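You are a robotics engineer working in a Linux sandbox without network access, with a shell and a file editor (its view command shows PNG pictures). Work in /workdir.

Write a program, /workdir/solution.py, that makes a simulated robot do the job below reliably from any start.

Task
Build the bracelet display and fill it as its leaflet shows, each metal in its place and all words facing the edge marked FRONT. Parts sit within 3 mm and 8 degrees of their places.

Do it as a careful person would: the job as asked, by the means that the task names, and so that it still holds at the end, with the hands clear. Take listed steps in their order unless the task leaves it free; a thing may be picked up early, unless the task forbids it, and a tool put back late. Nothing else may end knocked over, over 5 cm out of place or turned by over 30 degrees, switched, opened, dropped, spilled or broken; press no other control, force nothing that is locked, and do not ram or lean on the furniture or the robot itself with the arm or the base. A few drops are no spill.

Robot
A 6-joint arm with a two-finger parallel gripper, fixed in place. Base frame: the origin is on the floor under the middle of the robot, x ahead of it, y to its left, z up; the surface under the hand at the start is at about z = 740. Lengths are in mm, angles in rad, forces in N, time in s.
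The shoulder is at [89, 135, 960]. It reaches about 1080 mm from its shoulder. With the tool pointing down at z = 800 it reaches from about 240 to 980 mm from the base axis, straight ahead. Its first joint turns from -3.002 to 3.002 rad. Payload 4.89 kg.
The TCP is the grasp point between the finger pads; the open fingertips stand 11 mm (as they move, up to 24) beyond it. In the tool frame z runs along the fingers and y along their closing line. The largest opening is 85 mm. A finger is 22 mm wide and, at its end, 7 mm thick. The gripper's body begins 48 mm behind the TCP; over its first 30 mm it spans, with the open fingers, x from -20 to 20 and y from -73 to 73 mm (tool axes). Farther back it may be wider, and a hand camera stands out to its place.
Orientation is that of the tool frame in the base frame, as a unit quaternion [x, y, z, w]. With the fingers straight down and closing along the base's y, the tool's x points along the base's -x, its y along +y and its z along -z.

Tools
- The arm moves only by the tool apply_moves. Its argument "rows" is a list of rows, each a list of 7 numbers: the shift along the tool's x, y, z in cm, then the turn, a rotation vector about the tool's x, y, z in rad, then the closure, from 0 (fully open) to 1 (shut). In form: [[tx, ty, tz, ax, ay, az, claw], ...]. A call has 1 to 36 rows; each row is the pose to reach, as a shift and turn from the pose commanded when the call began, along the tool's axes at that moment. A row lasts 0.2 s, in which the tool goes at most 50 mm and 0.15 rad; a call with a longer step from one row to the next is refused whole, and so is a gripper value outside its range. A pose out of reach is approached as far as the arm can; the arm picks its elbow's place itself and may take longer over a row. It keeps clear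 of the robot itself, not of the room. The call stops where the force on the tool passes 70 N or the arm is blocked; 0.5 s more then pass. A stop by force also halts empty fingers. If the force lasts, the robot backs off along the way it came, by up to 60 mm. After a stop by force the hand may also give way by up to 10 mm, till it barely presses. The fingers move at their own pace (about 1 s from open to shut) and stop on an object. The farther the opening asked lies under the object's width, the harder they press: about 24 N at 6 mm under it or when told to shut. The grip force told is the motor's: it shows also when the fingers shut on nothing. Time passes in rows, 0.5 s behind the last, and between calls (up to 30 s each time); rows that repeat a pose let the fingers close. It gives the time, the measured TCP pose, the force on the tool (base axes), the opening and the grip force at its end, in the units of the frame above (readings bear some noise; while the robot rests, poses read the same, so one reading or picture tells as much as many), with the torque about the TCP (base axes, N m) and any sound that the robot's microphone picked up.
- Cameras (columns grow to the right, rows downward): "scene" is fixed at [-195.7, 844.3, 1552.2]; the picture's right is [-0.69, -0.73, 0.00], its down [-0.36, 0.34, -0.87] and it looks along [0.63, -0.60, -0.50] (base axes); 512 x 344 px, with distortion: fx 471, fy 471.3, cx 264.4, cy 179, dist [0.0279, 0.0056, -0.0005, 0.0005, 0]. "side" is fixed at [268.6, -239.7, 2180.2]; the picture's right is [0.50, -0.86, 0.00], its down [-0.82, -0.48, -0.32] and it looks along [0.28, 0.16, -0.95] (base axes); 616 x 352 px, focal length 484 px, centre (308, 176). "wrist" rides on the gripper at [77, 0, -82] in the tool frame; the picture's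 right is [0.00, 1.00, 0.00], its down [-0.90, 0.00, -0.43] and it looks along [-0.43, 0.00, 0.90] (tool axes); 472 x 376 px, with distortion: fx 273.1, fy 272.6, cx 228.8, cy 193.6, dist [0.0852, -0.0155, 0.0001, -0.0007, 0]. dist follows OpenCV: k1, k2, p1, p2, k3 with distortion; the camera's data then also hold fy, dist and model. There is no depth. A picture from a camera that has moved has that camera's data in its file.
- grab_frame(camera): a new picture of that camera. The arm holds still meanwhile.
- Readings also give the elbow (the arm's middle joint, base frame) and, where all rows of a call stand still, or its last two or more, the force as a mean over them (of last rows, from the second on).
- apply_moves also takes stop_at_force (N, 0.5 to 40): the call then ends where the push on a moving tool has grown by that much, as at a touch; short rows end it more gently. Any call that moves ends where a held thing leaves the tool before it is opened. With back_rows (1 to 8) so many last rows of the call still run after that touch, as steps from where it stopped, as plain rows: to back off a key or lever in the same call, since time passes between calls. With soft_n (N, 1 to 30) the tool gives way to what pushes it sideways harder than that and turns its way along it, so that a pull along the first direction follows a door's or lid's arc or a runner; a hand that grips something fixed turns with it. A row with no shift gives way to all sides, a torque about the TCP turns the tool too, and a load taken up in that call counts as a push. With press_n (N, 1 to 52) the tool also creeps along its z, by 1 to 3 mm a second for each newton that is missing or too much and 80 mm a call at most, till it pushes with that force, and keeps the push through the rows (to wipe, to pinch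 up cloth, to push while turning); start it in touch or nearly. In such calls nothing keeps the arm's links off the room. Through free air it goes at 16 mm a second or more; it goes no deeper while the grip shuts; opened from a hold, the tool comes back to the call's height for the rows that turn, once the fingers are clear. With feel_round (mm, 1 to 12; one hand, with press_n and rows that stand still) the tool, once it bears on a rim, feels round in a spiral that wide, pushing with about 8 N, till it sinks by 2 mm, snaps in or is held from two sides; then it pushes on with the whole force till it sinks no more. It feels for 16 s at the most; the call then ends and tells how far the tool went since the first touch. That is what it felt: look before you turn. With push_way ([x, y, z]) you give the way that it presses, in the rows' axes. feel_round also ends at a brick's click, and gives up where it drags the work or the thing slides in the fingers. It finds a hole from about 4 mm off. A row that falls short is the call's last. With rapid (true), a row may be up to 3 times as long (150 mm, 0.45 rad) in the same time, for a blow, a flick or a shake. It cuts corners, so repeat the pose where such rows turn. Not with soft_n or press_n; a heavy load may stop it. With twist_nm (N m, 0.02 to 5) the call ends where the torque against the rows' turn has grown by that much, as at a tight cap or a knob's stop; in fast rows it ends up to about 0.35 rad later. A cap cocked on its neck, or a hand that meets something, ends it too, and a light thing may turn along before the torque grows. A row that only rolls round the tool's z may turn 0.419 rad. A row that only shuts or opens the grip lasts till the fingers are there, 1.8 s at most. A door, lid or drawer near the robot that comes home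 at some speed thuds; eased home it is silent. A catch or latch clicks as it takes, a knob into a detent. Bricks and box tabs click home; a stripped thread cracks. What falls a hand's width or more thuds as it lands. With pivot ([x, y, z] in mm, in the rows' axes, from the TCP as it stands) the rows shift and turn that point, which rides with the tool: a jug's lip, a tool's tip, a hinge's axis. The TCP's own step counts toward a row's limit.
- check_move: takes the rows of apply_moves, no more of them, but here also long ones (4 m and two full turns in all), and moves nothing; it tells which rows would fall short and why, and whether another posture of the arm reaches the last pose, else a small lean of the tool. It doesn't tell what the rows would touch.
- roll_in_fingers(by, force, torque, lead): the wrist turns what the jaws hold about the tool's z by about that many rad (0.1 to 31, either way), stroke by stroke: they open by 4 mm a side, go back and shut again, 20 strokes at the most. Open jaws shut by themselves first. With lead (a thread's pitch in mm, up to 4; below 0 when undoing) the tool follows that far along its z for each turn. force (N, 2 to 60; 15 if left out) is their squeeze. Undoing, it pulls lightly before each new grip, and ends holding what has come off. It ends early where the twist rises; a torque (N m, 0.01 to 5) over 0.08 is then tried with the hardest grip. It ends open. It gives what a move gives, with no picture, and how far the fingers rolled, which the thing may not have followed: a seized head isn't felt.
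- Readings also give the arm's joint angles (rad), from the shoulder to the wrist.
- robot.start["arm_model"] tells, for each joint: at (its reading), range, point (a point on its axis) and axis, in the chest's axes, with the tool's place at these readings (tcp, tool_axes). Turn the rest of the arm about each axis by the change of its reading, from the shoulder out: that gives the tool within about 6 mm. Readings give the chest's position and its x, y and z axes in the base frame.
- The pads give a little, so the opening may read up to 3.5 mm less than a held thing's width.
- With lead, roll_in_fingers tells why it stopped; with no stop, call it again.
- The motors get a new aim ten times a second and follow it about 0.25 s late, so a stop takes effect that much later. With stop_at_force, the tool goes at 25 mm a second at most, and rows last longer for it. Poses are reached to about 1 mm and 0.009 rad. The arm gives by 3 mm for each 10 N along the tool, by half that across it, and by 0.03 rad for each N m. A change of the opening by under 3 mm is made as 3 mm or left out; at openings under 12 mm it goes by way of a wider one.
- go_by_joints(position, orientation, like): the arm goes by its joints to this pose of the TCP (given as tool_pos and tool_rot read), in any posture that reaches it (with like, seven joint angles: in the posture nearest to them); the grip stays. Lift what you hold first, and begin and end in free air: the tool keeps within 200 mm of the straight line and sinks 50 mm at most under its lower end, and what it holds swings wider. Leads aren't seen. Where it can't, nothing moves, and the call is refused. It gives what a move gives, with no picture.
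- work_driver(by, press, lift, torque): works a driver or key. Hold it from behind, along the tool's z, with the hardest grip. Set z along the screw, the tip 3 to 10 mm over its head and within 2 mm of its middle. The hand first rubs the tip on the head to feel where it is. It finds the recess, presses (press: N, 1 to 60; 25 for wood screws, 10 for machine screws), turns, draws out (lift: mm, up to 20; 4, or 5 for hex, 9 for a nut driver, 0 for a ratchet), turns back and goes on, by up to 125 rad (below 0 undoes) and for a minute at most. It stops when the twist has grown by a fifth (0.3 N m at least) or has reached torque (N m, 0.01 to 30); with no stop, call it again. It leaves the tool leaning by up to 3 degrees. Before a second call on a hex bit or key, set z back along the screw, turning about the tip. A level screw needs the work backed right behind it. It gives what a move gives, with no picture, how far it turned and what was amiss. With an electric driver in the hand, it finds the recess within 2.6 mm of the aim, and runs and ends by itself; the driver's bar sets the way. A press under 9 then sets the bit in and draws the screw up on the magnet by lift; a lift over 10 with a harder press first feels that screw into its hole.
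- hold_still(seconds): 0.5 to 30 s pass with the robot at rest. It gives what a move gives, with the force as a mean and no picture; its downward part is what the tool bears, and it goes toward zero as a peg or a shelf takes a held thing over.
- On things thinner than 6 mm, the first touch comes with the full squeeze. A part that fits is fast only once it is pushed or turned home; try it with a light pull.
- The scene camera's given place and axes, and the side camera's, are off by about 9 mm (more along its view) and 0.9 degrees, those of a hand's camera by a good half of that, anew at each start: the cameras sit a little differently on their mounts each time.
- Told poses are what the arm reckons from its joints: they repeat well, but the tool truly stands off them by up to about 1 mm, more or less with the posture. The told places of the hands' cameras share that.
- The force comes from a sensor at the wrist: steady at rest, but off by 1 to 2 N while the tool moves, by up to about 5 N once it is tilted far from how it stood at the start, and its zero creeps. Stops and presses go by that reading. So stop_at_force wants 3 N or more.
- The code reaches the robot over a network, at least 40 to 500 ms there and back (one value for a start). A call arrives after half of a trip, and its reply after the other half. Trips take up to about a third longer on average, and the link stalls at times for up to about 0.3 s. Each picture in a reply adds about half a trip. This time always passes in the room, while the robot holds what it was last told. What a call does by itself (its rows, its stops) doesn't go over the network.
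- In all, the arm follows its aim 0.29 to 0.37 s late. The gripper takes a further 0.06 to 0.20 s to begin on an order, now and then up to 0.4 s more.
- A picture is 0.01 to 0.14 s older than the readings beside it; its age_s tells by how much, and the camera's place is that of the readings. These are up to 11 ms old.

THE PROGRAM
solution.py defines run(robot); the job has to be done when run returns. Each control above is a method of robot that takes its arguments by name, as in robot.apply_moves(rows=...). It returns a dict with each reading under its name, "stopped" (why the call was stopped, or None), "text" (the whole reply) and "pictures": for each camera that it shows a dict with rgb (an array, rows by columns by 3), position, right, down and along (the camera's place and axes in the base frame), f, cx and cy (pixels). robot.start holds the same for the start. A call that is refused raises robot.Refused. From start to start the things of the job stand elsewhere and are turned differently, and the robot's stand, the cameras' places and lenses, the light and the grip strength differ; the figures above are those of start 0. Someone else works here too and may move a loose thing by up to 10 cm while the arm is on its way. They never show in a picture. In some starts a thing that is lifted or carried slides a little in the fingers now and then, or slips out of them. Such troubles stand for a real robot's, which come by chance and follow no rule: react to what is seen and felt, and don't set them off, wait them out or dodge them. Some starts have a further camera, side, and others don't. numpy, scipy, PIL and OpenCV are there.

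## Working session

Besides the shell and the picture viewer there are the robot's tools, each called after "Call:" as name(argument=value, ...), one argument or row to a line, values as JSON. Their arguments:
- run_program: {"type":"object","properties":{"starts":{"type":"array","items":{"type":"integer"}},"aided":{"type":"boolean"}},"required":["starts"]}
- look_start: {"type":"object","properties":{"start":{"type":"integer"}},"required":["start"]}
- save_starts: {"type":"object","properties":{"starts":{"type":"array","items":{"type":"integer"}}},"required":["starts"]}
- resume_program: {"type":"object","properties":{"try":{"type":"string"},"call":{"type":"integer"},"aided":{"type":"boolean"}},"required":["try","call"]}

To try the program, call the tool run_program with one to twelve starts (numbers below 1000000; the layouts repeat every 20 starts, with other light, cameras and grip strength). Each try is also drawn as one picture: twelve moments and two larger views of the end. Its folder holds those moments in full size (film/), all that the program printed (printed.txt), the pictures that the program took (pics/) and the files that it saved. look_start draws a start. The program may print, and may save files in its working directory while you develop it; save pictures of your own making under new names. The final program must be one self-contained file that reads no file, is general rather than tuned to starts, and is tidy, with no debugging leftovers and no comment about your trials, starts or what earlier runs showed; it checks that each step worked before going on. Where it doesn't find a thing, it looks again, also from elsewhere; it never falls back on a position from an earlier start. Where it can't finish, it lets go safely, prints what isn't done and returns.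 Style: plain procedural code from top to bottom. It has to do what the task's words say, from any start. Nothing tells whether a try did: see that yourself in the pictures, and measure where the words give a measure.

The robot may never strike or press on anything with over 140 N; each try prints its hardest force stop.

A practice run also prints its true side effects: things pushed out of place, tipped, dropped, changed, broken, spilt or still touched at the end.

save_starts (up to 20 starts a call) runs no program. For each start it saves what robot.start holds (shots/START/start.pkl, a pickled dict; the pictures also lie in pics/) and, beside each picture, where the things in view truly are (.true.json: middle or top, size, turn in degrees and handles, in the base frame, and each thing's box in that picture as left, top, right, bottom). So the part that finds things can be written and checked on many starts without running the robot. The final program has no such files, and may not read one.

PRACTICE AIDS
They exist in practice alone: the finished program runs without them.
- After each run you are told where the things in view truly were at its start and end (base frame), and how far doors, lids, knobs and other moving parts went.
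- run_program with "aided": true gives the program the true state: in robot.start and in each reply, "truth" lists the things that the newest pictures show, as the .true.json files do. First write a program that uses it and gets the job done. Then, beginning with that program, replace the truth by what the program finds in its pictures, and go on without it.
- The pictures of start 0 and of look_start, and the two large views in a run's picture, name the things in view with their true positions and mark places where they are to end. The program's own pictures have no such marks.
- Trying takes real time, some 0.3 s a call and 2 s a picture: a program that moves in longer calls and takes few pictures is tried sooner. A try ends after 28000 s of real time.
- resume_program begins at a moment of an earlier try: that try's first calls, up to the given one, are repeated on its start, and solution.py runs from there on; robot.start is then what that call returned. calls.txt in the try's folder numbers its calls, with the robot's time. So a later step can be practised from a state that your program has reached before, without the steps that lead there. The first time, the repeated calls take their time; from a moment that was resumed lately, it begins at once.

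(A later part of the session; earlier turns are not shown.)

```bash
cd /workdir/dev && cat s3_vision.py s4_fit.py
```

```text
# ---------------------------------------------------------------- pictures

def make_view(picture, tool=None, opening=None):
    """A picture with its camera; `tool` and `opening` are given for the wrist camera."""
    told = np.eye(4)
    axes = np.array([picture["right"], picture["down"], picture["along"]], float).T
    told[:3, :3] = Rotation.from_matrix(axes).as_matrix()
    told[:3, 3] = picture["position"]
    light = 400 * (np.asarray(picture["rgb"], np.float32) / 255) ** 2.2
    return {"image": cv2.GaussianBlur(light, (0, 0), 0.6), "told": told, "tool": tool, "opening": opening, "held": [],
            "focal": np.array([picture["f"], picture.get("fy", picture["f"])], float),
            "centre": np.array([picture["cx"], picture["cy"]], float) - 0.5,
            "dist": np.array(picture.get("dist", np.zeros(5)), float)}


def camera_of(view):
    return view["told"] if view["tool"] is None else view["told"] @ state["mount"]


def project(view, points):
    """Pixels of points in the base frame, and whether each lies in the picture."""
    local = transform(inverse(camera_of(view)), points)
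    depth = np.maximum(local[..., 2], 1.0)
    x, y = local[..., 0] / depth, local[..., 1] / depth
    k1, k2, p1, p2, k3 = view["dist"]
    r2 = np.minimum(x * x + y * y, 2.0)
    radial = 1 + r2 * (k1 + r2 * (k2 + r2 * k3))
    bent = np.stack([x * radial + 2 * p1 * x * y + p2 * (r2 + 2 * x * x),
                     y * radial + p1 * (r2 + 2 * y * y) + 2 * p2 * x * y], -1)
    pixels = bent * view["focal"] + view["centre"]
    height, width = view["image"].shape[:2]
    inside = (local[..., 2] > 20) & (pixels > 3).all(-1) & (pixels < [width - 4, height - 4]).all(-1)
    return pixels, inside


def sample(image, pixels):
    """The image's values at an array of pixels."""
    flat = pixels.reshape(-1, 2).astype(np.float32)
    padded = np.resize(flat, (len(flat) // 1024 + 1, 1024, 2))
    values = cv2.remap(image, padded, None, cv2.INTER_LINEAR, borderMode=cv2.BORDER_REPLICATE)
    return values.reshape(-1, *image.shape[2:])[:len(flat)].reshape(pixels.shape[:-1] + image.shape[2:])


def fingertip(opening):
    """How far the fingertips stand beyond the TCP at this opening."""
    return np.sqrt(57.15 ** 2 - (opening / 2 - 5.5) ** 2) - 32.6


def gripper_boxes(opening):
    """Boxes that hold the fingers and their linkage, in the tool frame."""
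    inner, tip = opening / 2, fingertip(opening)
    finger = np.array([[[-11.5, inner - 0.5, tip - 40], [11.5, inner + 7.5, tip]],
                       [[-8.0, inner, tip - 40], [8.0, inner + 15.0, tip - 6.0]],
                       [[-10.0, inner, tip - 45], [10.0, inner + 22.0, tip - 24.0]],
                       [[-19.0, inner, tip - 62], [19.0, inner + 31.0, tip - 38.0]],
                       [[-20.0, max(inner - 22.0, 5), -80], [20.0, 73.0, -48.0]]])
    other = finger.copy()
    other[:, :, 1] = -finger[:, ::-1, 1]
    return np.concatenate([finger, other])


def hidden(eye, points, T, boxes, shrink):
    """Which points lie behind, or in, the boxes at pose T as seen from the eye."""
    back = inverse(T)
    eye = transform(back, eye)
    rays = (transform(back, points) - eye)[:, None, :] + 1e-9
    low, high = (boxes[:, 0] + shrink - eye) / rays, (boxes[:, 1] - shrink - eye) / rays
    enter, leave = np.minimum(low, high).max(-1), np.maximum(low, high).min(-1)
    return ((enter < leave) & (enter < 1) & (leave > 0)).any(1)


def blocked(view, points, others):
    """Which points the gripper or the other parts, as (shape, pose) pairs, hide in this view."""
    eye, result = camera_of(view)[:3, 3], np.zeros(len(points), bool)
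    if view["tool"] is not None:
        result |= hidden(eye, points, view["tool"], gripper_boxes(view["opening"] + 2.5), -0.8)
    for shape, T in [*others, *view["held"]]:
        if len(shape["boxes"]):
            result |= hidden(eye, points, T, shape["boxes"], 0.3)
    return result


def visible_edges(view, shape, T, others=()):
    """The shape's edge points in sight: their rows, pixels, normals in the picture and weights."""
    rows = shape["edges"]
    points = transform(T, rows[:, :3])
    pixels, inside = project(view, points)
    to_eye = transform(inverse(T), camera_of(view)[:3, 3]) - rows[:, :3]
    facing = np.c_[(rows[:, 6:9] * to_eye).sum(1) > 0, (rows[:, 9:12] * to_eye).sum(1) > 0]
    keep = np.flatnonzero(inside & facing.any(1))
    keep = keep[~blocked(view, points[keep], [(shape, T), *others])]
    rows, pixels, facing = rows[keep], pixels[keep], facing[keep]
    along = project(view, transform(T, rows[:, :3] + rows[:, 3:6]))[0] - pixels
    scale = np.linalg.norm(along, axis=1) + 1e-9
    normals = np.c_[-along[:, 1], along[:, 0]] / scale[:, None]
    weights = np.clip(scale * np.linalg.norm(to_eye[keep], axis=1) / view["focal"][0] * 1.5, 0, 1)
    weights = np.where(facing.all(1), shape["crease"] * weights, weights)
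    for face in (0, 1):
        far = project(view, transform(T, rows[:, :3] + rows[:, 12 + 3 * face:15 + 3 * face]))[0]
        narrow = facing[:, face] & (np.abs(((far - pixels) * normals).sum(1)) < 3)
        weights = np.where(narrow, 0.3 * weights, weights)
    return rows, pixels, normals, weights


def contrast_across(image, pixels, normals, offsets):
    """How strongly the colour changes along each normal, at these offsets from each pixel."""
    places = pixels[..., None, :] + normals[..., None, :] * offsets[:, None]
    across = normals[..., None, :]
    along = across[..., ::-1] * [1, -1]
    ahead = sample(image, places + 0.8 * across + 0.7 * along) + sample(image, places + 0.8 * across - 0.7 * along)
    behind = sample(image, places - 0.8 * across + 0.7 * along) + sample(image, places - 0.8 * across - 0.7 * along)
    return np.linalg.norm(ahead - behind, axis=-1) / 2, (ahead + behind).mean(-1) / 4


def nearest_edges(view, pixels, normals, reach):
    """For each pixel the way along its normal to the likeliest edge, and that edge's clearness."""
    offsets = np.arange(-reach - 0.5, reach + 0.6, 0.5)
    change, level = contrast_across(view["image"], pixels, normals, offsets)
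    left, middle, right = change[:, :-2], change[:, 1:-1], change[:, 2:]
    strength = middle / (level[:, 1:-1] + 4)
    clearness = strength ** 2 / (strength ** 2 + 0.2 ** 2) * ((middle >= left) & (middle > right))
    best = (clearness * strength ** 0.3 * np.exp(-(offsets[1:-1] / reach) ** 2 * 1.5)).argmax(1)
    at = np.arange(len(pixels)), best
    bend = np.minimum(left[at] - 2 * middle[at] + right[at], -1e-6)
    return offsets[1:-1][best] + np.clip(0.25 * (left[at] - right[at]) / bend, -0.5, 0.5), clearness[at]


def edge_equations(view, shape, T, others, reach, frame):
    """Misses in pixels with their weights, and their slopes by a motion of the frame and of the camera."""
    rows, pixels, normals, weights = visible_edges(view, shape, T, others)
    if not len(rows):
        return np.zeros(0), np.zeros(0), np.zeros(0), np.zeros((0, 6)), np.zeros((0, 6))
    miss, clearness = nearest_edges(view, pixels, normals, reach)
    to_camera, points = inverse(camera_of(view)) @ frame, transform(inverse(frame) @ T, rows[:, :3])
    local = transform(to_camera, points)
    slope = np.c_[normals, -(normals * local[:, :2]).sum(1) / local[:, 2]] * view["focal"][0] / local[:, 2:]
    in_frame = slope @ to_camera[:3, :3]
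    trust = clearness / (1 + (miss / max(0.35 * reach, 0.6)) ** 2) ** 2
    return miss, weights, trust, np.c_[in_frame, np.cross(points, in_frame)], -np.c_[slope, np.cross(local, slope)]


# ---------------------------------------------------------------- fitting shapes to pictures

def leeway(x, y, z, about_x, about_y, about_z):
    """How far a part is expected to be off a guess, in its own frame (mm and degrees)."""
    return np.r_[x, y, z, np.radians([about_x, about_y, about_z])]


LYING = leeway(15, 15, 0.3, 0.05, 0.05, 15)
LOOSE = leeway(15, 15, 8, 10, 10, 15)
SEATED = leeway(2, 2, 0.3, 0.1, 0.1, 3)


def fit_motion(bodies, views, guess, spread, others=()):
    """The motion that lays (shape, pose) pairs on the edges in the views; `spread` holds in the frame `guess`."""
    frame, stiffness = guess, np.diag(3.0 / spread ** 2)
    for reach in (9, 6, 4, 3, 2, 2):
        moved = [(shape, frame @ inverse(guess) @ T) for shape, T in bodies]
        matrix, vector = stiffness.copy(), stiffness @ to_step(inverse(frame) @ guess)
        for i, (shape, T) in enumerate(moved):
            for view in views:
                miss, weights, trust, slopes, _ = edge_equations(
                    view, shape, T, [*moved[:i], *moved[i + 1:], *others], reach, frame)
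                matrix += slopes.T @ (slopes * (weights * trust)[:, None])
                vector += slopes.T @ (weights * trust * miss)
        frame = frame @ from_step(np.linalg.solve(matrix, vector))
    return frame @ inverse(guess)


def agreement(kind, views, T, others=()):
    """The share of the part's outline, at pose T, that the views confirm."""
    found, total = 0.0, 0.0
    for view in views:
        _, weights, trust, _, _ = edge_equations(view, SHAPES[kind], T, others, 2.5, T)
        found, total = found + weights @ trust, total + weights.sum()
    return found / max(total, 0.3 * len(SHAPES[kind]["edges"]))


def fit(kind, views, tiers, others=(), frame=None):
    """A part's pose and its agreement with the views.

    Each tier holds guesses and their leeway; a later tier has to agree clearly better to be believed.
    """
    best = None, -1.0
    for guesses, spread in tiers:
        poses = [fit_motion([(SHAPES[kind], T)], views, T if frame is None else frame, spread, others) @ T for T in guesses]
        found = max(((T, agreement(kind, views, T, others)) for T in poses), key=lambda pair: pair[1])
        if found[1] > best[1] + 0.05:
            best = found
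    return best


def fit_mount(views, plinth, mount):
    """Fits the plinth's pose and the wrist camera's seat on the hand together, from these guesses."""
    prior = np.diag(0.3 / np.r_[leeway(30, 30, 0.03, 0.02, 0.02, 10), leeway(5, 5, 7, 0.7, 0.7, 0.7)] ** 2)
    T, state["mount"] = plinth, mount
    for reach in (12, 10, 8, 6, 5, 4, 3, 3, 2, 2, 2):
        matrix, vector = prior.copy(), prior @ np.r_[to_step(inverse(T) @ plinth), -to_step(state["mount"])]
        for view in views:
            miss, weights, trust, by_part, by_camera = edge_equations(view, SHAPES["plinth"], T, (), reach, T)
            slopes = np.c_[by_part, by_camera]
            matrix += slopes.T @ (slopes * (weights * trust)[:, None])
            vector += slopes.T @ (weights * trust * miss)
        step = np.linalg.solve(matrix, vector)
        T, state["mount"] = T @ from_step(step[:6]), state["mount"] @ from_step(step[6:])
    return agreement("plinth", views, T), T, state["mount"]


def calibrate(views, plinth):
    """Finds how the wrist camera really sits on the hand; returns the plinth's pose and its agreement."""
    best = fit_mount(views, plinth, np.eye(4))
    for shift in np.vstack([np.eye(3), -np.eye(3)]) * 7:
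        trials = [fit_mount(views, plinth, pose(*shift)), fit_mount(views, best[1] @ pose(*shift * [1, 1, 0]), best[2])]
        best = max(best, *trials, key=lambda trial: trial[0])
    score, plinth, state["mount"] = best
    return plinth, score


def colours_at(views, T, points, others=()):
    """The colours that the views show at these points of a part."""
    places, colours = transform(T, points), [np.zeros((0, 3))]
    for view in views:
        pixels, inside = project(view, places)
        colours.append(sample(view["image"], pixels)[inside & ~blocked(view, places, others)])
    return np.vstack(colours)


def patch(x_range, y_range, z, count=9):
    x, y = np.meshgrid(np.linspace(*x_range, count), np.linspace(*y_range, count))
    return np.c_[x.ravel(), y.ravel(), np.full(x.size, z)]


# ---------------------------------------------------------------- searching the table

TURNS = {"plinth": range(0, 180, 2), "board": range(0, 180, 2), "side": range(0, 360, 3), "step": range(0, 180, 2),
         "sign": range(0, 180, 2), "former": range(0, 180, 15), "cuff": range(0, 360, 15)}


def aim_of(view):
    """The point of the table in the middle of a view."""
    camera = camera_of(view)
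    return camera[:3, 3] + camera[:3, 2] * (TABLE - camera[2, 3]) / camera[2, 2]


def gripper_mask(view):
    mask = np.zeros(view["image"].shape[:2], np.uint8)
    if view["tool"] is not None:
        for box in gripper_boxes(view["opening"]):
            corners = [[box[i, 0], box[j, 1], box[k, 2]] for i in (0, 1) for j in (0, 1) for k in (0, 1)]
            pixels = project(view, transform(view["tool"], corners))[0]
            cv2.fillConvexPoly(mask, cv2.convexHull(np.int32(np.clip(pixels, -9999, 9999))), 1)
    return mask.astype(np.float32)


def edge_maps(view, x, y, z):
    """The picture as seen from above on a grid at height z, as one map of edges for each 15 degrees."""
    pixels, inside = project(view, np.stack([x, y, np.full(x.shape, z)], -1))
    seen = cv2.erode(np.uint8(inside & (sample(gripper_mask(view), pixels) < 0.5)), np.ones((3, 3))) > 0
    image = np.log(cv2.GaussianBlur(sample(view["image"], pixels), (0, 0), 0.5) + 6)
    dx, dy = (cv2.Sobel(image, -1, *order) / 4 for order in ((1, 0), (0, 1)))
    xx, xy, yy = ((a * b).sum(-1) for a, b in ((dx, dx), (dx, dy), (dy, dy)))
    change = np.sqrt(xx + yy)
    ridge = np.maximum(change - cv2.GaussianBlur(change, (0, 0), 1.5), 0)
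    clearness, maps = ridge ** 2 / (ridge ** 2 + 0.05 ** 2), []
    for angle in np.radians(np.arange(0, 360, 30)):
        aligned = np.maximum((xx - yy) * np.cos(angle) + 2 * xy * np.sin(angle), 0) / (xx + yy + 1e-9)
        response = cv2.GaussianBlur(np.float32(clearness * aligned ** 3), (0, 0), 0.9)
        maps.append(np.where(seen, np.minimum(1.6 * response, 1), 0.15))
    return np.float32(maps)


def search(view, kind, radius, rests, count, cell=2.0):
    """The likeliest poses, with their scores, for a part near the middle of a view.

    Each of `rests` is a height over the table and a way of lying, which is tried at every place and turn.
    """
    shape, centre = SHAPES[kind], aim_of(view)
    open_view = {**view, "told": camera_of(view), "tool": None, "held": []}
    pad = int(np.linalg.norm(shape["edges"][:, :3], axis=1).max() / cell) + 2
    ticks = np.arange(-int(radius / cell) - pad, int(radius / cell) + pad + 1) * cell
    x, y = np.meshgrid(centre[0] + ticks, centre[1] + ticks)
    size, maps, found = len(ticks) - 2 * pad, {}, []
    for rest in rests:
        best, best_yaw = np.zeros((size, size), np.float32), np.zeros((size, size))
        for yaw in TURNS[kind]:
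            T = pose(*centre, yaw) @ rest
            rows, _, _, weights = visible_edges(open_view, shape, T)
            places, ways = transform(T, rows[:, :3]) - centre, rows[:, 3:6] @ T[:3, :3].T
            keep = np.flatnonzero((weights > 0.25) & (np.abs(ways[:, 2]) < 0.5))
            keep, score = keep[::len(keep) // 70 + 1], np.zeros((size, size), np.float32)
            for place, way in zip(places[keep], ways[keep]):
                height, (i, j) = 3 * round(place[2] / 3), np.rint(place[:2] / cell).astype(int) + pad
                if height not in maps:
                    maps[height] = edge_maps(view, x, y, TABLE + height)
                score += maps[height][round(bearing(way) / 15 + 6) % 12, j:j + size, i:i + size]
            score /= max(len(keep), 20)
            best_yaw[score > best] = yaw
            best = np.maximum(best, score)
        peaks = np.argwhere(best >= cv2.dilate(best, np.ones((int(24 / cell) | 1,) * 2)))
        found += [(best[j, i], pose(x[j + pad, i + pad], y[j + pad, i + pad], TABLE, best_yaw[j, i]) @ rest)
                  for j, i in peaks[np.argsort(-best[tuple(peaks.T)])[:count]]]
    return sorted(found, key=lambda pair: -pair[0])
```

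```bash
cd /workdir/dev && cat s5_move.py s6_find.py
```

```text
# ---------------------------------------------------------------- moving
# The hand frame is the tool frame turned upright: z up, y along the closing line, the camera at -x.

UPRIGHT = np.diag([-1.0, 1.0, -1.0, 1.0])
CAMERA_IN_HAND = np.array([-77.0, 0.0, 80.0])
ROLL_LIMIT = 168.0


def note(reply):
    """Keeps the readings of a reply."""
    tool = np.eye(4)
    tool[:3, :3] = Rotation.from_quat(reply["tool_rot"]).as_matrix()
    tool[:3, 3] = reply["tool_pos"]
    state.update(hand=tool @ UPRIGHT, opening=reply["grip_width"], force=np.array(reply["force"], float),
                 squeeze=reply["finger_force"], stopped=reply["stopped"])


def wrist_of(hand):
    return transform(hand, [0, 0, 242]) - [60, 0, 960]


def heading(hand):
    """The yaw at which the last joint is in the middle of its range, for a hand at this place."""
    x, y, _ = wrist_of(hand)
    return np.degrees(np.arctan2(y, x) - np.arcsin(min(133 / np.hypot(x, y), 1)))


def roll_of(hand):
    return wrap(yaw_of(hand) - heading(hand))


def stretch(hand):
    """How far the pose lies beyond the arm's reach; below zero it is within."""
    x, y, z = wrist_of(hand)
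    return np.hypot(np.sqrt(max(x * x + y * y - 133 ** 2, 0)) - 100, z) - 812


def within_reach(hand):
    """The pose itself, or the nearest one towards the robot that the arm can take."""
    while stretch(hand) > 0:
        hand = shifted(hand, *(-5 * hand[:2, 3] / np.linalg.norm(hand[:2, 3])))
    roll = roll_of(hand)
    return hand @ pose(yaw=np.clip(roll, -ROLL_LIMIT, ROLL_LIMIT) - roll)


def between(start, end, share):
    """A pose on the straight way, turned so that the last joint stays in its range."""
    leans = [to_step(inverse(levelled(T)) @ T) for T in (start, end)]
    lean = from_step(leans[0] + share * (leans[1] - leans[0]))
    place = start[:3, 3] + share * (end[:3, 3] - start[:3, 3])
    turn = roll_of(end) - roll_of(start) + wrap(heading(end) - heading(start))
    return pose(*place, yaw_of(start) + share * turn) @ lean


def send(robot, poses, **options):
    """Drives the hand through these poses, one row each."""
    back = inverse(state["hand"] @ UPRIGHT)
    steps = [to_step(back @ T @ UPRIGHT) for T in poses]
    rows = [[*map(float, step[:3] / 10), *map(float, step[3:]), state["claw"]] for step in steps]
    note(robot.apply_moves(rows=rows, **options))
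    part = state["held"]
    if part and (state["opening"] < 0.6 * state["width"] or "left the tool" in str(state["stopped"])):
        print("LOST", part["kind"], np.round(state["hand"][:3, 3] - part["pose"][:3, 3]), state["opening"], state["stopped"])
        part["pose"], state["held"] = state["hand"] @ state["in_hand"], None
        state["parts"] = [other for other in state["parts"] if other is not part]


def move(robot, goal, pace=45.0, **options):
    """Moves the hand straight to a pose, starting and ending gently; tells whether nothing stopped it."""
    for _ in range(4):
        start = state["hand"]
        way = np.linalg.norm(goal[:3, 3] - start[:3, 3])
        turn = 8 * apart(start, between(start, goal, 1 / 8))[1]
        count = int(np.ceil(1.6 * max(way / pace, turn / 7.5, 0.1)))
        shares = 0.5 - 0.5 * np.cos(np.pi * np.arange(1, count + 1) / count)
        if count > 36:
            shares = np.minimum(np.arange(1, 37) * 1.6 / count, 1)
        send(robot, [between(start, goal, share) for share in shares], **options)
        if state["stopped"] or shares[-1] == 1:
            break
    return not state["stopped"]


def settle(robot, goal):
    """Brings the hand to a pose as closely as the arm allows."""
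    for _ in range(3):
        if not move(robot, goal, 15.0):
            return False
        miss = to_step(inverse(goal) @ state["hand"])
        if np.hypot(miss[0], miss[1]) < 0.3 and np.abs(miss[3:]).max() < 0.003:
            break
    return True


def creep(robot, goal, stride, force):
    """Moves in short rows until the goal or a touch; tells whether it got there untouched."""
    start = state["hand"]
    count = int(np.clip(np.ceil(apart(start, goal)[0] / stride), 1, 36))
    send(robot, [between(start, goal, (i + 1) / count) for i in range(count)], stop_at_force=force)
    return not state["stopped"]


def grip(robot, opening):
    state["claw"] = float(np.clip(1 - opening / 85.3, 0, 1))
    send(robot, [state["hand"]])


def look(robot):
    """A new view from the wrist camera."""
    view = make_view(robot.grab_frame(camera="wrist")["pictures"]["wrist"], np.eye(4), state["opening"])
    view["tool"] = view["told"] @ state["tool_in_camera"]
    state["hand"] = view["tool"] @ UPRIGHT
    if state["held"]:
        view["held"] = [(SHAPES[state["held"]["kind"]], state["hand"] @ state["in_hand"])]
    return view


def viewpoint(target, yaw, distance, lean=0.0):
    """The hand pose from which the camera has a point in clear view at this distance."""
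    hand = pose(yaw=yaw, pitch=-lean)
    sight = hand[:3, :3] @ pose(pitch=-14)[:3, :3] @ [0, 0, -distance]
    return within_reach(shifted(hand, *(np.asarray(target) - sight - transform(hand, CAMERA_IN_HAND))))


# ---------------------------------------------------------------- keeping clear

def obstacles(*left_out):
    """Points on everything known that stands on the table."""
    clouds = [transform(part["pose"], SHAPES[part["kind"]]["edges"][::2, :3]) for part in state["parts"]
              if not any(part is other for other in (state["held"], *left_out))]
    return np.vstack([np.zeros((1, 3)), *clouds])


def gap_below(T, boxes, points):
    """The least distance between the points and the boxes at pose T, or the space above the boxes."""
    local = transform(inverse(T), points)
    local = local[np.hypot(local[:, 0], local[:, 1]) < 200][:, None, :]
    outside = np.maximum(boxes[:, 0] - local, (local - boxes[:, 1]) * [1, 1, 0]).clip(0)
    return np.linalg.norm(outside, axis=-1).min(initial=200.0)


def hand_boxes(opening):
    """Boxes that hold the gripper and its camera, in the hand frame."""
    fingers = np.sort(gripper_boxes(opening) * [-1, 1, -1], axis=1)
    return np.concatenate([fingers, [[[-42, -45, 78], [42, 45, 200]], [[-102, -28, 62], [0, 28, 200]]]])


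def clearance(hand, points):
    """How much room the hand and what it holds have at a pose."""
    room = min(gap_below(hand, hand_boxes(state["opening"]), points), hand[2, 3] - 25 - TABLE - 30)
    if state["held"]:
        T, hull = hand @ state["in_hand"], SHAPES[state["held"]["kind"]]["hull"]
        room = min(room, gap_below(T, hull, points), T[2, 3] + hull[0, 0, 2] - TABLE - 20)
    return room


def raised(hand, room):
    """The pose, lifted until it has this much room."""
    points = obstacles()
    while clearance(within_reach(hand), points) < room and hand[2, 3] < TABLE + 400:
        hand = shifted(hand, z=5)
    return within_reach(hand)


def travel(robot, goal):
    """Takes the hand to a pose, over whatever stands in the way."""
    start, points = state["hand"], obstacles()
    room = min(20.0, clearance(start, points), clearance(goal, points)) - 1
    if apart(start, goal)[0] > 150:
        room = 20.0
    for lift in range(0, 300, 10):
        height = min(start[2, 3], goal[2, 3]) + lift
        first, last = (within_reach(shifted(T, z=max(height - T[2, 3], 0))) for T in (start, goal))
        if all(clearance(between(first, last, share), points) >= room for share in np.linspace(0, 1, 21)):
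            break
    stages = [T for T, end in ((first, start), (last, goal)) if apart(T, end)[0] > 1] + [goal]
    return all(move(robot, T) for T in stages)


# ---------------------------------------------------------------- finding the parts

COUNT = {"board": 2, "side": 2, "step": 2, "sign": 1, "former": 6, "cuff": 6}
REST_HEIGHT = {"plinth": 0, "board": 0, "side": 24, "step": 18, "sign": 12, "former": 4, "cuff": 4}
CONFIRMED = {"plinth": 0.45, "board": 0.48, "side": 0.42, "step": 0.38, "sign": 0.4, "former": 0.33, "cuff": 0.28}
# How each metal tints what it mirrors: the logarithms of red over green and of blue over green.
TINTS = {"aluminium": (0.0, 0.0), "brass": (0.47, -1.2), "copper": (0.85, -0.62)}


def parts_of(kind):
    return [part for part in state["parts"] if part["kind"] == kind]


def bodies_of(parts):
    return [(SHAPES[part["kind"]], part["pose"]) for part in parts]


def all_but(*parts):
    return [other for other in state["parts"] if not any(other is part for part in parts)]


def hiding(*parts):
    """The other known parts, which may hide these."""
    return bodies_of(all_but(state["held"], *parts))


def lettering(views, T, points, others):
    """How much the brightness varies over these points of a part, as it does where words stand."""
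    colours = colours_at(views, T, points, others)
    return np.std(np.log(colours.mean(1) + 4)) if len(colours) > 30 else 0.0


def sign_words(views, T):
    x, z = np.meshgrid(np.linspace(-100, 100, 60), np.linspace(14, 32, 7))
    facing = [view for view in views if transform(inverse(T), camera_of(view)[:3, 3])[1] < -40]
    return lettering(facing, T, np.c_[x.ravel(), np.full(x.size, -2.5), z.ravel()], ())


def tints_of(cuff, views):
    """Compares the colours on a cuff's wall with those of the ground that the wall mirrors."""
    T, rows, tints = cuff["pose"], oval_edges(29.8, 22.3, 7.5, np.linspace(130, 410, 57), [(1, 0)]), []
    for view in views:
        to_eye = transform(inverse(T), camera_of(view)[:3, 3]) - rows[:, :3]
        slant = (to_eye * rows[:, 6:9]).sum(1) / np.linalg.norm(to_eye, axis=1)
        out, seen, colours = np.sign(slant)[:, None] * rows[:, 6:9], np.abs(slant) > 0.25, []
        for points in (transform(T, rows[:, :3] + out), transform(T, rows[:, :3] + 9 * out - [0, 0, 7.5])):
            pixels, inside = project(view, points)
            seen &= inside & ~blocked(view, points, hiding(cuff))
            colours.append(np.log(sample(view["image"], pixels) + 1))
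        ratio = (colours[0] - colours[1])[seen]
        tints.append(ratio[:, [0, 2]] - ratio[:, [1]])
    return np.vstack(tints)


def name_metals(cuffs, views):
    """Adds what the views show of these cuffs' colours, and shares the metals out, two cuffs to each."""
    for cuff in cuffs:
        cuff["tints"] = np.vstack([cuff.get("tints", np.zeros((1, 2))), tints_of(cuff, views)])
    cuffs, metals = parts_of("cuff"), 2 * list(TINTS)
    if cuffs:
        misfit = [[np.sum((np.median(cuff["tints"], axis=0) - TINTS[metal]) ** 2)
                   + 100 * (cuff["placed"] and cuff["metal"] != metal) for metal in metals] for cuff in cuffs]
        for i, j in zip(*linear_sum_assignment(misfit)):
            cuffs[i]["metal"] = metals[j]


def looks_right(kind, views, T):
    """Whether the colours and the pose suit a part of this kind."""
    if kind == "former":
        top = colours_at(views, T, patch((-17, 17), (-10, 10), 26, 5), hiding())
        return len(top) > 10 and np.percentile(top.mean(1), 70) < 0.6 * state["plinth_light"]
    if kind == "cuff":
        return all(apart(T, other["pose"])[0] > 35 or other["placed"] for other in parts_of("former"))
    return True


def fit_at_rest(kind, views, guess, others):
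    """Fits a loose part, lying level on what it usually rests on, or else anyhow."""
    heights = (0, BOARD_HEIGHT) if kind in ("former", "cuff") else (REST_HEIGHT[kind],)
    level = [pose(*guess[:2, 3], TABLE + height, yaw_of(guess)) for height in heights]
    return fit(kind, views, [(level, LYING), ([guess], LOOSE)], others)


def discover(kind, views):
    """Adds the parts of a kind that the views show and that aren't known yet."""
    fits = []
    for view in views:
        radius = 1.1 * (camera_of(view)[2, 3] - TABLE)
        for _, guess in search(view, kind, aim_of(view), radius, TABLE + REST_HEIGHT[kind], 8):
            if not any(apart(guess, T)[0] < 8 and score > CONFIRMED[kind] + 0.1 for T, score in fits):
                fits.append(fit_at_rest(kind, views, guess, hiding()))
    for T, score in sorted(fits, key=lambda pair: -pair[1]):
        known = parts_of(kind)
        if (score > CONFIRMED[kind] and len(known) < COUNT[kind] and looks_right(kind, views, T)
                and all(apart(T, other["pose"])[0] > (150 if kind == "board" else 30) for other in known)):
            if kind == "sign":
                T = max(T, T @ pose(yaw=180), key=lambda turned: sign_words(views, turned))
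            state["parts"].append({"kind": kind, "pose": T, "placed": False, "metal": None})
            show(f"found {kind} {score:.2f}", T)


def refit(part, views):
    """Fits a part anew; tells whether the views confirm it."""
    if part["placed"]:
        T, score = fit(part["kind"], views, [([part["pose"]], SEATED), ([part["pose"]], LOOSE)], hiding(part))
    else:
        T, score = fit_at_rest(part["kind"], views, part["pose"], hiding(part))
    show(f"  refit {part['kind']} {score:.2f}", T, part["pose"])
    if score > CONFIRMED[part["kind"]] - 0.08:
        part["pose"] = T
    return score > CONFIRMED[part["kind"]] - 0.08


def in_sight(part, views):
    """Whether a view has nearly all of a part in it."""
    points = transform(part["pose"], SHAPES[part["kind"]]["edges"][::4, :3])
    return any(np.mean(project(view, points)[1] & ~blocked(view, points, hiding(part))) > 0.8 for view in views)


def take_stock(views, kinds):
    """Forgets the loose parts that are gone from their places, and adds those that are new."""
    for kind in kinds:
        for part in parts_of(kind):
            if not part["placed"] and part is not state["held"] and in_sight(part, views):
                if not refit(part, views):
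                    state["parts"] = all_but(part)
        if len(parts_of(kind)) < COUNT[kind]:
            discover(kind, views)
    name_metals([cuff for cuff in parts_of("cuff") if not cuff["placed"] and cuff is not state["held"]], views)
    for cuff in parts_of("cuff"):
        show(f"  {cuff['metal']} {np.round(np.median(cuff['tints'], axis=0), 2)} {len(cuff['tints'])}", cuff["pose"])


def view_from(robot, hand):
    travel(robot, hand)
    return look(robot)


def views_round(robot, centre, spots):
    """Views of spots round a point, each as (away from the robot, to its left, turn, distance, lean)."""
    frame = pose(*centre[:2], TABLE + 18, bearing(centre))
    return [view_from(robot, raised(viewpoint(transform(frame, [x, y, 0]), yaw_of(frame) + turn, distance, lean), 20))
            for x, y, turn, distance, lean in spots]


def find_plinth(robot):
    """Finds the plinth and its FRONT, and calibrates the wrist camera on it."""
    scene = make_view(robot.start["pictures"]["scene"])
    T = search(scene, "plinth", (450, 0), 800, TABLE, 3, 4.0)[0][1]
    views = [view_from(robot, viewpoint(T[:3, 3], bearing(T[:, 3]), 370))]
    T = search(views[0], "plinth", T[:3, 3], 150, TABLE, 1, 3.0)[0][1]
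    views += views_round(robot, T[:3, 3], [(0, -60, 0, 300, 25), (0, -170, 0, 330, 0), (0, -50, -110, 230, 0),
                                           (-40, 0, 0, 190, 0), (0, 50, 90, 230, 0), (0, 170, 0, 330, 0)])
    T, score = calibrate(views, T)
    words = [lettering(views, T @ pose(yaw=turn), patch((-22, 22), (-90, -80), 18, 15), ()) for turn in (0, 180)]
    state["parts"].append({"kind": "plinth", "pose": T @ pose(yaw=180 * np.argmax(words)), "placed": True})
    state["plinth_light"] = np.median(colours_at(views, T, patch((-90, 90), (-70, 70), 18)).mean(1))
    show(f"plinth {score:.2f} {np.round(words, 2)}", state["parts"][0]["pose"])


def survey(robot):
    centre = state["parts"][0]["pose"][:3, 3]
    views = views_round(robot, centre, [(-90, 290, 0, 350, 0), (-30, 350, 30, 300, 15), (80, 300, -30, 300, 0)])
    take_stock(views, ("side", "step", "sign", "board"))
    views = views_round(robot, centre, [(x, y, 0, 260, 0) for x, y in (
        (130, -210), (-10, -210), (-150, -210), (-150, -370), (-10, -370), (130, -370))])
    take_stock(views, ("board", "former", "cuff"))


def look_round(robot, place, kind):
    """Takes stock of the parts near a place where one of this kind wasn't as expected."""
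    small = kind in ("former", "cuff")
    distance = 250 if small else 340
    views = views_round(robot, place, [(-60, -70, 0, distance, 0), (-60, 70, 0, distance, 10), (50, 0, 0, distance, 0)])
    take_stock(views, ("former", "cuff") if small else ("side", "step", "sign"))
```

```bash
cd /workdir/dev && cat s7_handle.py hook.py
```

```text
# ---------------------------------------------------------------- grasping

HEIGHT = {"side": 70, "step": 17, "sign": 44, "former": 26, "cuff": 15}
ENTRY = {"side": 13, "step": 8, "sign": 19, "former": 8, "cuff": 26}
# How a held part may have moved, in the hand's frame: hardly, by sliding, or by sliding and tipping.
FIRM = leeway(0.05, 0.5, 0.05, 0.05, 0.05, 0.3)
SLID = leeway(3, 0.5, 4, 0.05, 0.05, 0.3)
TIPPED = leeway(3, 0.5, 4, 0.1, 6, 0.3)


def grasps_of(kind):
    """The ways to take a part: the hand's pose in the part's frame, the width there, and a cost."""
    if kind == "side":
        ways = [(22, 44, 90, 10, 0), (22, 44, -90, 10, 10)]
    elif kind == "step":
        ways = [(0, 0.5, yaw, 54, 0) for yaw in (0, 180)]
    elif kind == "sign":
        ways = [(0, 26, yaw, 4, 0) for yaw in (0, 180)]
    elif kind == "former":
        ways = [(0, tip, yaw, 40, cost) for yaw in (0, 180) for tip, cost in ((9, 0), (16, 2))]
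    else:
        ways = [(0, tip, turn + side * slant, 2 * np.hypot(30.7 * np.sin(np.radians(slant)),
                                                           23.2 * np.cos(np.radians(slant))), cost + (60 - slant) / 8)
                for turn in (0, 180) for side in (1, -1) for slant in (48, 54, 60) for tip, cost in ((2.5, 0), (9, 3))]
    return [(pose(0, y, tip + fingertip(width), yaw), width, cost) for y, tip, yaw, width, cost in ways]


def leaned_into_reach(hand):
    """The pose, with the hand leaned about the TCP as far as the arm needs to get there."""
    for _ in range(40):
        if max(stretch(hand), stretch(hand @ pose(z=35))) < -3:
            break
        about = pose(*hand[:3, 3], bearing(hand[:, 3]))
        hand = about @ pose(pitch=-1) @ inverse(about) @ hand
    return hand


def grasp_pose(T, grasp, width):
    """The hand's pose for a grasp on a part at pose T."""
    hand = leaned_into_reach((T if tilt_of(T) > 3.5 else levelled(T)) @ grasp)
    tips = transform(hand, [[x, y * (width / 2 + 10), -fingertip(width)] for x in (-11, 11) for y in (-1, 1)])
    return hand @ pose(z=max(TABLE + 1.0 - tips[:, 2].min(), 0))


def turns_of(kind):
    """The turns under which a part looks the same."""
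    return (0, 180) if kind in ("step", "former") else (0,)


def room_at(hand, width, points):
    """The room that the hand has round a grasp; far below zero where the wrist can't turn so."""
    if abs(roll_of(hand)) > ROLL_LIMIT - 5:
        return -100.0
    return gap_below(hand, hand_boxes(width + 7), points)


def best_grasp(part, target):
    """The best grasp for both picking and placing, as (merit, grasp, width)."""
    around, options = obstacles(part), []
    for grasp, width, cost in grasps_of(part["kind"]):
        hand = grasp_pose(part["pose"], grasp, width)
        in_hand = inverse(hand) @ part["pose"]
        there = max(room_at(target @ pose(yaw=turn) @ inverse(in_hand), width, around) for turn in turns_of(part["kind"]))
        room = min(room_at(hand, width, around), there + 1.0)
        options.append((min(room, 5) - 10 * (room < 0.5) - cost, grasp, width, room))
    return max(options, key=lambda option: option[0])


def sight(robot, hand, kind, height):
    """Two views from the sides of the place under a hand pose, with the hand turned as it is there."""
    near = {"side": -10, "step": -50, "sign": -50}.get(kind, 35)
    return [view_from(robot, raised(shifted(hand @ pose(x, y), z=height), 12)) for x, y in ((near, -45), (75, 40))]


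def in_hand_view(view):
    """A view in the frame of the hand that took it."""
    return {**view, "told": inverse(view["tool"] @ UPRIGHT) @ view["told"], "tool": UPRIGHT, "held": []}


def check_hold(robot):
    """Looks how the held part sits in the fingers now; a slip has to show clearly to be believed."""
    kind, before = state["held"]["kind"], state["in_hand"]
    views, oval = [in_hand_view(look(robot))], leeway(0, 0, 0, 2, 0, 4) * (kind in ("former", "cuff"))

    shifts = [pose(x, 0, z) @ before for x, z in ((0, 0), (0, -4), (0, -9), (0, 4), (4, 0), (-4, 0))]
    tips = [pose(z=z, pitch=pitch) @ before for z in (0, -5) for pitch in (-14, -6, 0, 6, 14)]
    tiers = [([before], FIRM + oval), (shifts, SLID + oval), (tips, TIPPED + oval)]
    state["in_hand"], score = fit(kind, views, tiers, (), np.eye(4))
    show(f"  hold {score:.2f} {state['opening']}", state["in_hand"] @ inverse(before))
    return score


def pick(robot, part, target):
    """Takes a part and lifts it clear; tells whether it is in the hand."""
    kind = part["kind"]
    _, grasp, width, room = best_grasp(part, target)
    grip(robot, width + (14 if width < 20 else 8))
    hover = HEIGHT[kind] + fingertip(width) - grasp[2, 3] + 12
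    views = sight(robot, grasp_pose(part["pose"], grasp, width), kind, hover + 10)
    if not refit(part, views):
        return False
    if kind == "cuff":
        metal = part["metal"]
        name_metals([part], views)
        if part["metal"] != metal:
            return False
    _, grasp, width, room = best_grasp(part, target)
    print(f"  grasp yaw {yaw_of(grasp):.0f} z {grasp[2, 3]:.0f} room {room:.1f}")
    views.append(view_from(robot, grasp_pose(part["pose"], grasp, width) @ pose(z=hover)))
    if agreement(kind, views[-1:], part["pose"], hiding(part)) < 0.15 or not refit(part, views):
        return False
    hand = grasp_pose(part["pose"], grasp, width)
    settle(robot, hand @ pose(z=hover - 8))
    if not creep(robot, hand, 2.5, 5):
        print("  touched on the way down", state["hand"][2, 3] - hand[2, 3])
        move(robot, hand @ pose(z=hover), 10)
        return False
    grip(robot, 0)
    if abs(state["opening"] - width) > 1.3:
        print("  width", state["opening"], width)
        grip(robot, width + 10)
        move(robot, hand @ pose(z=hover), 10)
        return False
    state.update(held=part, in_hand=inverse(state["hand"]) @ part["pose"], width=width)
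    check_hold(robot)
    creep(robot, state["hand"] @ pose(z=20), 2.5, 12)
    return bool(state["held"])


# ---------------------------------------------------------------- placing

def display():
    return [part for part in state["parts"] if part["placed"]]


def follow_display(views):
    """Moves the plinth and all that is on it to where the views show them."""
    parts = display()
    motion = fit_motion(bodies_of(parts), views, parts[0]["pose"], LYING, hiding(*parts))
    show("  display", motion @ parts[0]["pose"], parts[0]["pose"])
    for part in parts:
        part["pose"] = motion @ part["pose"]


def seat_of(job):
    """Where a part has to go, by where the parts that carry it really are."""
    plinth = display()[0]["pose"]
    target, carriers = levelled(plinth) @ job["place"], [other["part"] for other in job["on"]]
    if len(carriers) == 2:
        left, right = (transform(part["pose"], [0, *(job["place"][1:3, 3] - [0, 18])]) for part in carriers)
        target = pose(*(left + right) / 2, bearing(right - left))
    elif carriers:
        T = carriers[0]["pose"]
        T = levelled(T) @ pose(yaw=180 * (abs(wrap(yaw_of(T) - yaw_of(plinth))) > 90))
        target = T @ inverse(job["on"][0]["place"]) @ job["place"]
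    return shifted(target, z=plinth[2, 3] + job["place"][2, 3] - target[2, 3])


def lower(robot, kind, target):
    """Lowers the held part onto its place, trying round it where it lands on a rim; tells whether it went in."""
    hand = target @ inverse(state["in_hand"])
    for x, y in ((0, 0), (1.2, 0), (-1.2, 0), (0, 1.1), (0, -1.1), (2.4, 0), (-2.4, 0)):
        aim = shifted(hand, *levelled(hand)[:3, :3] @ [x, y, 0])
        settle(robot, shifted(aim, z=ENTRY[kind] + 3))
        creep(robot, shifted(aim, z=-3), 1.0, 4)
        show(f"  down {x} {y} " + str(state["stopped"])[:18], state["hand"], hand)
        if not state["held"]:
            return False
        if state["hand"][2, 3] - hand[2, 3] < 2.5:
            return True
        move(robot, shifted(state["hand"], z=hand[2, 3] + ENTRY[kind] + 3 - state["hand"][2, 3]), 5)
    return False


def insert(robot, job):
    """Brings the held part into its place; tells whether it went home."""
    kind, width = state["held"]["kind"], state["width"]
    around = obstacles()
    turn = max((pose(yaw=turn) for turn in turns_of(kind)), key=lambda turn: (
        min(room_at(seat_of(job) @ turn @ inverse(state["in_hand"]), width, around), 5)
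        - abs(roll_of(seat_of(job) @ turn @ inverse(state["in_hand"]))) / 500))
    hand = seat_of(job) @ turn @ inverse(state["in_hand"])
    travel(robot, raised(shifted(hand, z=ENTRY[kind] + 20), 12))
    views = state["held"] and sight(robot, hand, kind, ENTRY[kind] + 20)
    if not state["held"]:
        return False
    follow_display(views)
    for carrier in job["on"]:
        refit(carrier["part"], views)
    target = seat_of(job) @ turn
    travel(robot, shifted(target, z=ENTRY[kind] + 14) @ inverse(state["in_hand"]))
    if not state["held"]:
        return False
    check_hold(robot)
    return lower(robot, kind, target)


def release(robot):
    part = state["held"]
    part["pose"] = state["hand"] @ state["in_hand"]
    state["held"] = None
    grip(robot, state["opening"] + 8)
    move(robot, state["hand"] @ pose(z=35), 8)


def do_job(robot, job):
    kind = job["kind"]
    for attempt in range(6):
        loose = [part for part in parts_of(kind) if not part["placed"] and part["metal"] == job["metal"]]
        if not loose:
            survey(robot)
            continue
        part = max(loose, key=lambda part: best_grasp(part, seat_of(job))[0])
        show(f"== {kind} {job['metal']} {job['place'][:3, 3]}", part["pose"])
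        if pick(robot, part, seat_of(job)) and any(state["held"] and insert(robot, job) for _ in range(2)):
            hand = state["hand"]
            release(robot)
            views = sight(robot, hand, kind, 40)
            follow_display(views)
            part["placed"], job["part"] = True, part
            refit(part, views)
            show("  placed", part["pose"], display()[0]["pose"] @ job["place"])
            return True
        if state["held"]:
            return False
        grip(robot, 85)
        look_round(robot, part["pose"][:3, 3], kind)


def leaflet():
    """The leaflet's steps: each part's kind, metal and place, and the parts that carry it."""
    def job(kind, place, on=(), metal=None):
        return {"kind": kind, "place": place, "on": list(on), "metal": metal, "part": None}
    sides = [job("side", pose(x, 0, 18)) for x in (-SIDE_X, SIDE_X)]
    steps = [job("step", pose(0, y, z), sides) for y, z in ((-57.5, 44), (22.5, 80))]
    formers = [job("former", step["place"] @ pose(x, 0, STEP_THICKNESS), [step]) for step in steps for x in PEG_X]
    metals = ("aluminium", "brass", "copper", "copper", "aluminium", "brass")
    cuffs = [job("cuff", former["place"], [former], metal) for former, metal in zip(formers, metals)]
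    return sides + steps + formers + sorted(cuffs, key=lambda cuff: cuff["metal"]) + [job("sign", pose(0, 74.6, 115), sides)]


def run(robot):
    note(robot.start)
    first = make_view(robot.start["pictures"]["wrist"], state["hand"] @ UPRIGHT, 85)
    state["tool_in_camera"] = inverse(first["told"]) @ first["tool"]
    find_plinth(robot)
    survey(robot)
    for job in leaflet():
        if not do_job(robot, job):
            print("FAILED", job["kind"], state["opening"], state["stopped"])
            views_round(robot, display()[0]["pose"][:3, 3], [(0, 0, 0, 350, 0)])
            return
    views_round(robot, display()[0]["pose"][:3, 3], [(0, 0, 0, 300, 0)])
    print("done")

# ---- dev hook
import pickle, time as _time
_LOG=[]; _look=look; _run=run
def look(robot):
    v=_look(robot); e={k:x for k,x in v.items() if k not in ('image','held')}; e['rgb']=robot._pic['rgb']; e['truth']=robot._truth
    import sys; f=sys._getframe(1); e['by']=f.f_code.co_name+'<'+f.f_back.f_code.co_name
    e['state']=pickle.loads(pickle.dumps({k:x for k,x in state.items() if k not in ('views','survey')})); e['n']=robot._n; _LOG.append(e)
    e['i']=len(_LOG)-1
    return v
class _R:
    def __init__(s,r): s._r=r; s.start=r.start; s.Refused=r.Refused; s._n=0; s._truth=None; s._calls=open('trace.txt','w')
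    def __getattr__(s,n):
        def f(**k):
            o=getattr(s._r,n)(**k); s._n+=1
            if n=='grab_frame': s._pic=o['pictures'][k['camera']]; s._truth=o.get('truth'); print(s._n,'look',len(_LOG),file=s._calls)
            elif 'tool_pos' in o:
                import sys; fr=sys._getframe(1); names=[]
                while fr and len(names)<4: names.append(fr.f_code.co_name); fr=fr.f_back
                extra={a:b for a,b in o.items() if a not in ('text','time','tool_pos','tool_rot','force','moment','grip_width','finger_force','joint angles','elbow','chest position','chest axes','pictures','truth',"joints allow a turn about the tool's z of") and b}
                print(s._n,'<'.join(names[1:]),len(k.get('rows',[])),{a:b for a,b in k.items() if a!='rows'} or '',o['time'],o['tool_pos'],o['force'],o['moment'],o['grip_width'],o['finger_force'],extra or '',file=s._calls)
            s._calls.flush()
            return o
        return f
def run(robot):
    t=_time.process_time()
    try: _run(_R(robot))
    finally:
        pickle.dump(_LOG,open('log.pkl','wb')); pickle.dump({k:x for k,x in state.items() if k not in ('views','survey')},open('state.pkl','wb')); print('cpu',round(_time.process_time()-t))
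_dbg=open('dbg.txt','w')
def show(name, T, ref=None):
    if ref is not None:
        D=inverse(ref)@T
        if abs(yaw_of(D))>150: D=D@pose(yaw=180)
        T=D; name+=' d'
    e=Rotation.from_matrix(T[:3,:3]).as_euler('ZYX',degrees=True)
    print(f"[{len(_LOG)-1}]",name,'%.1f %.1f %.1f | %.1f %.1f %.1f'%(*T[:3,3],*e),file=_dbg); _dbg.flush()
_print=print
def print(*a,**k):
    if 'file' in k: return _print(*a,**k)
    _print(*a,file=_dbg); _dbg.flush()
    if not str(a[0]).startswith((' ','sign w')): _print(*a)
```

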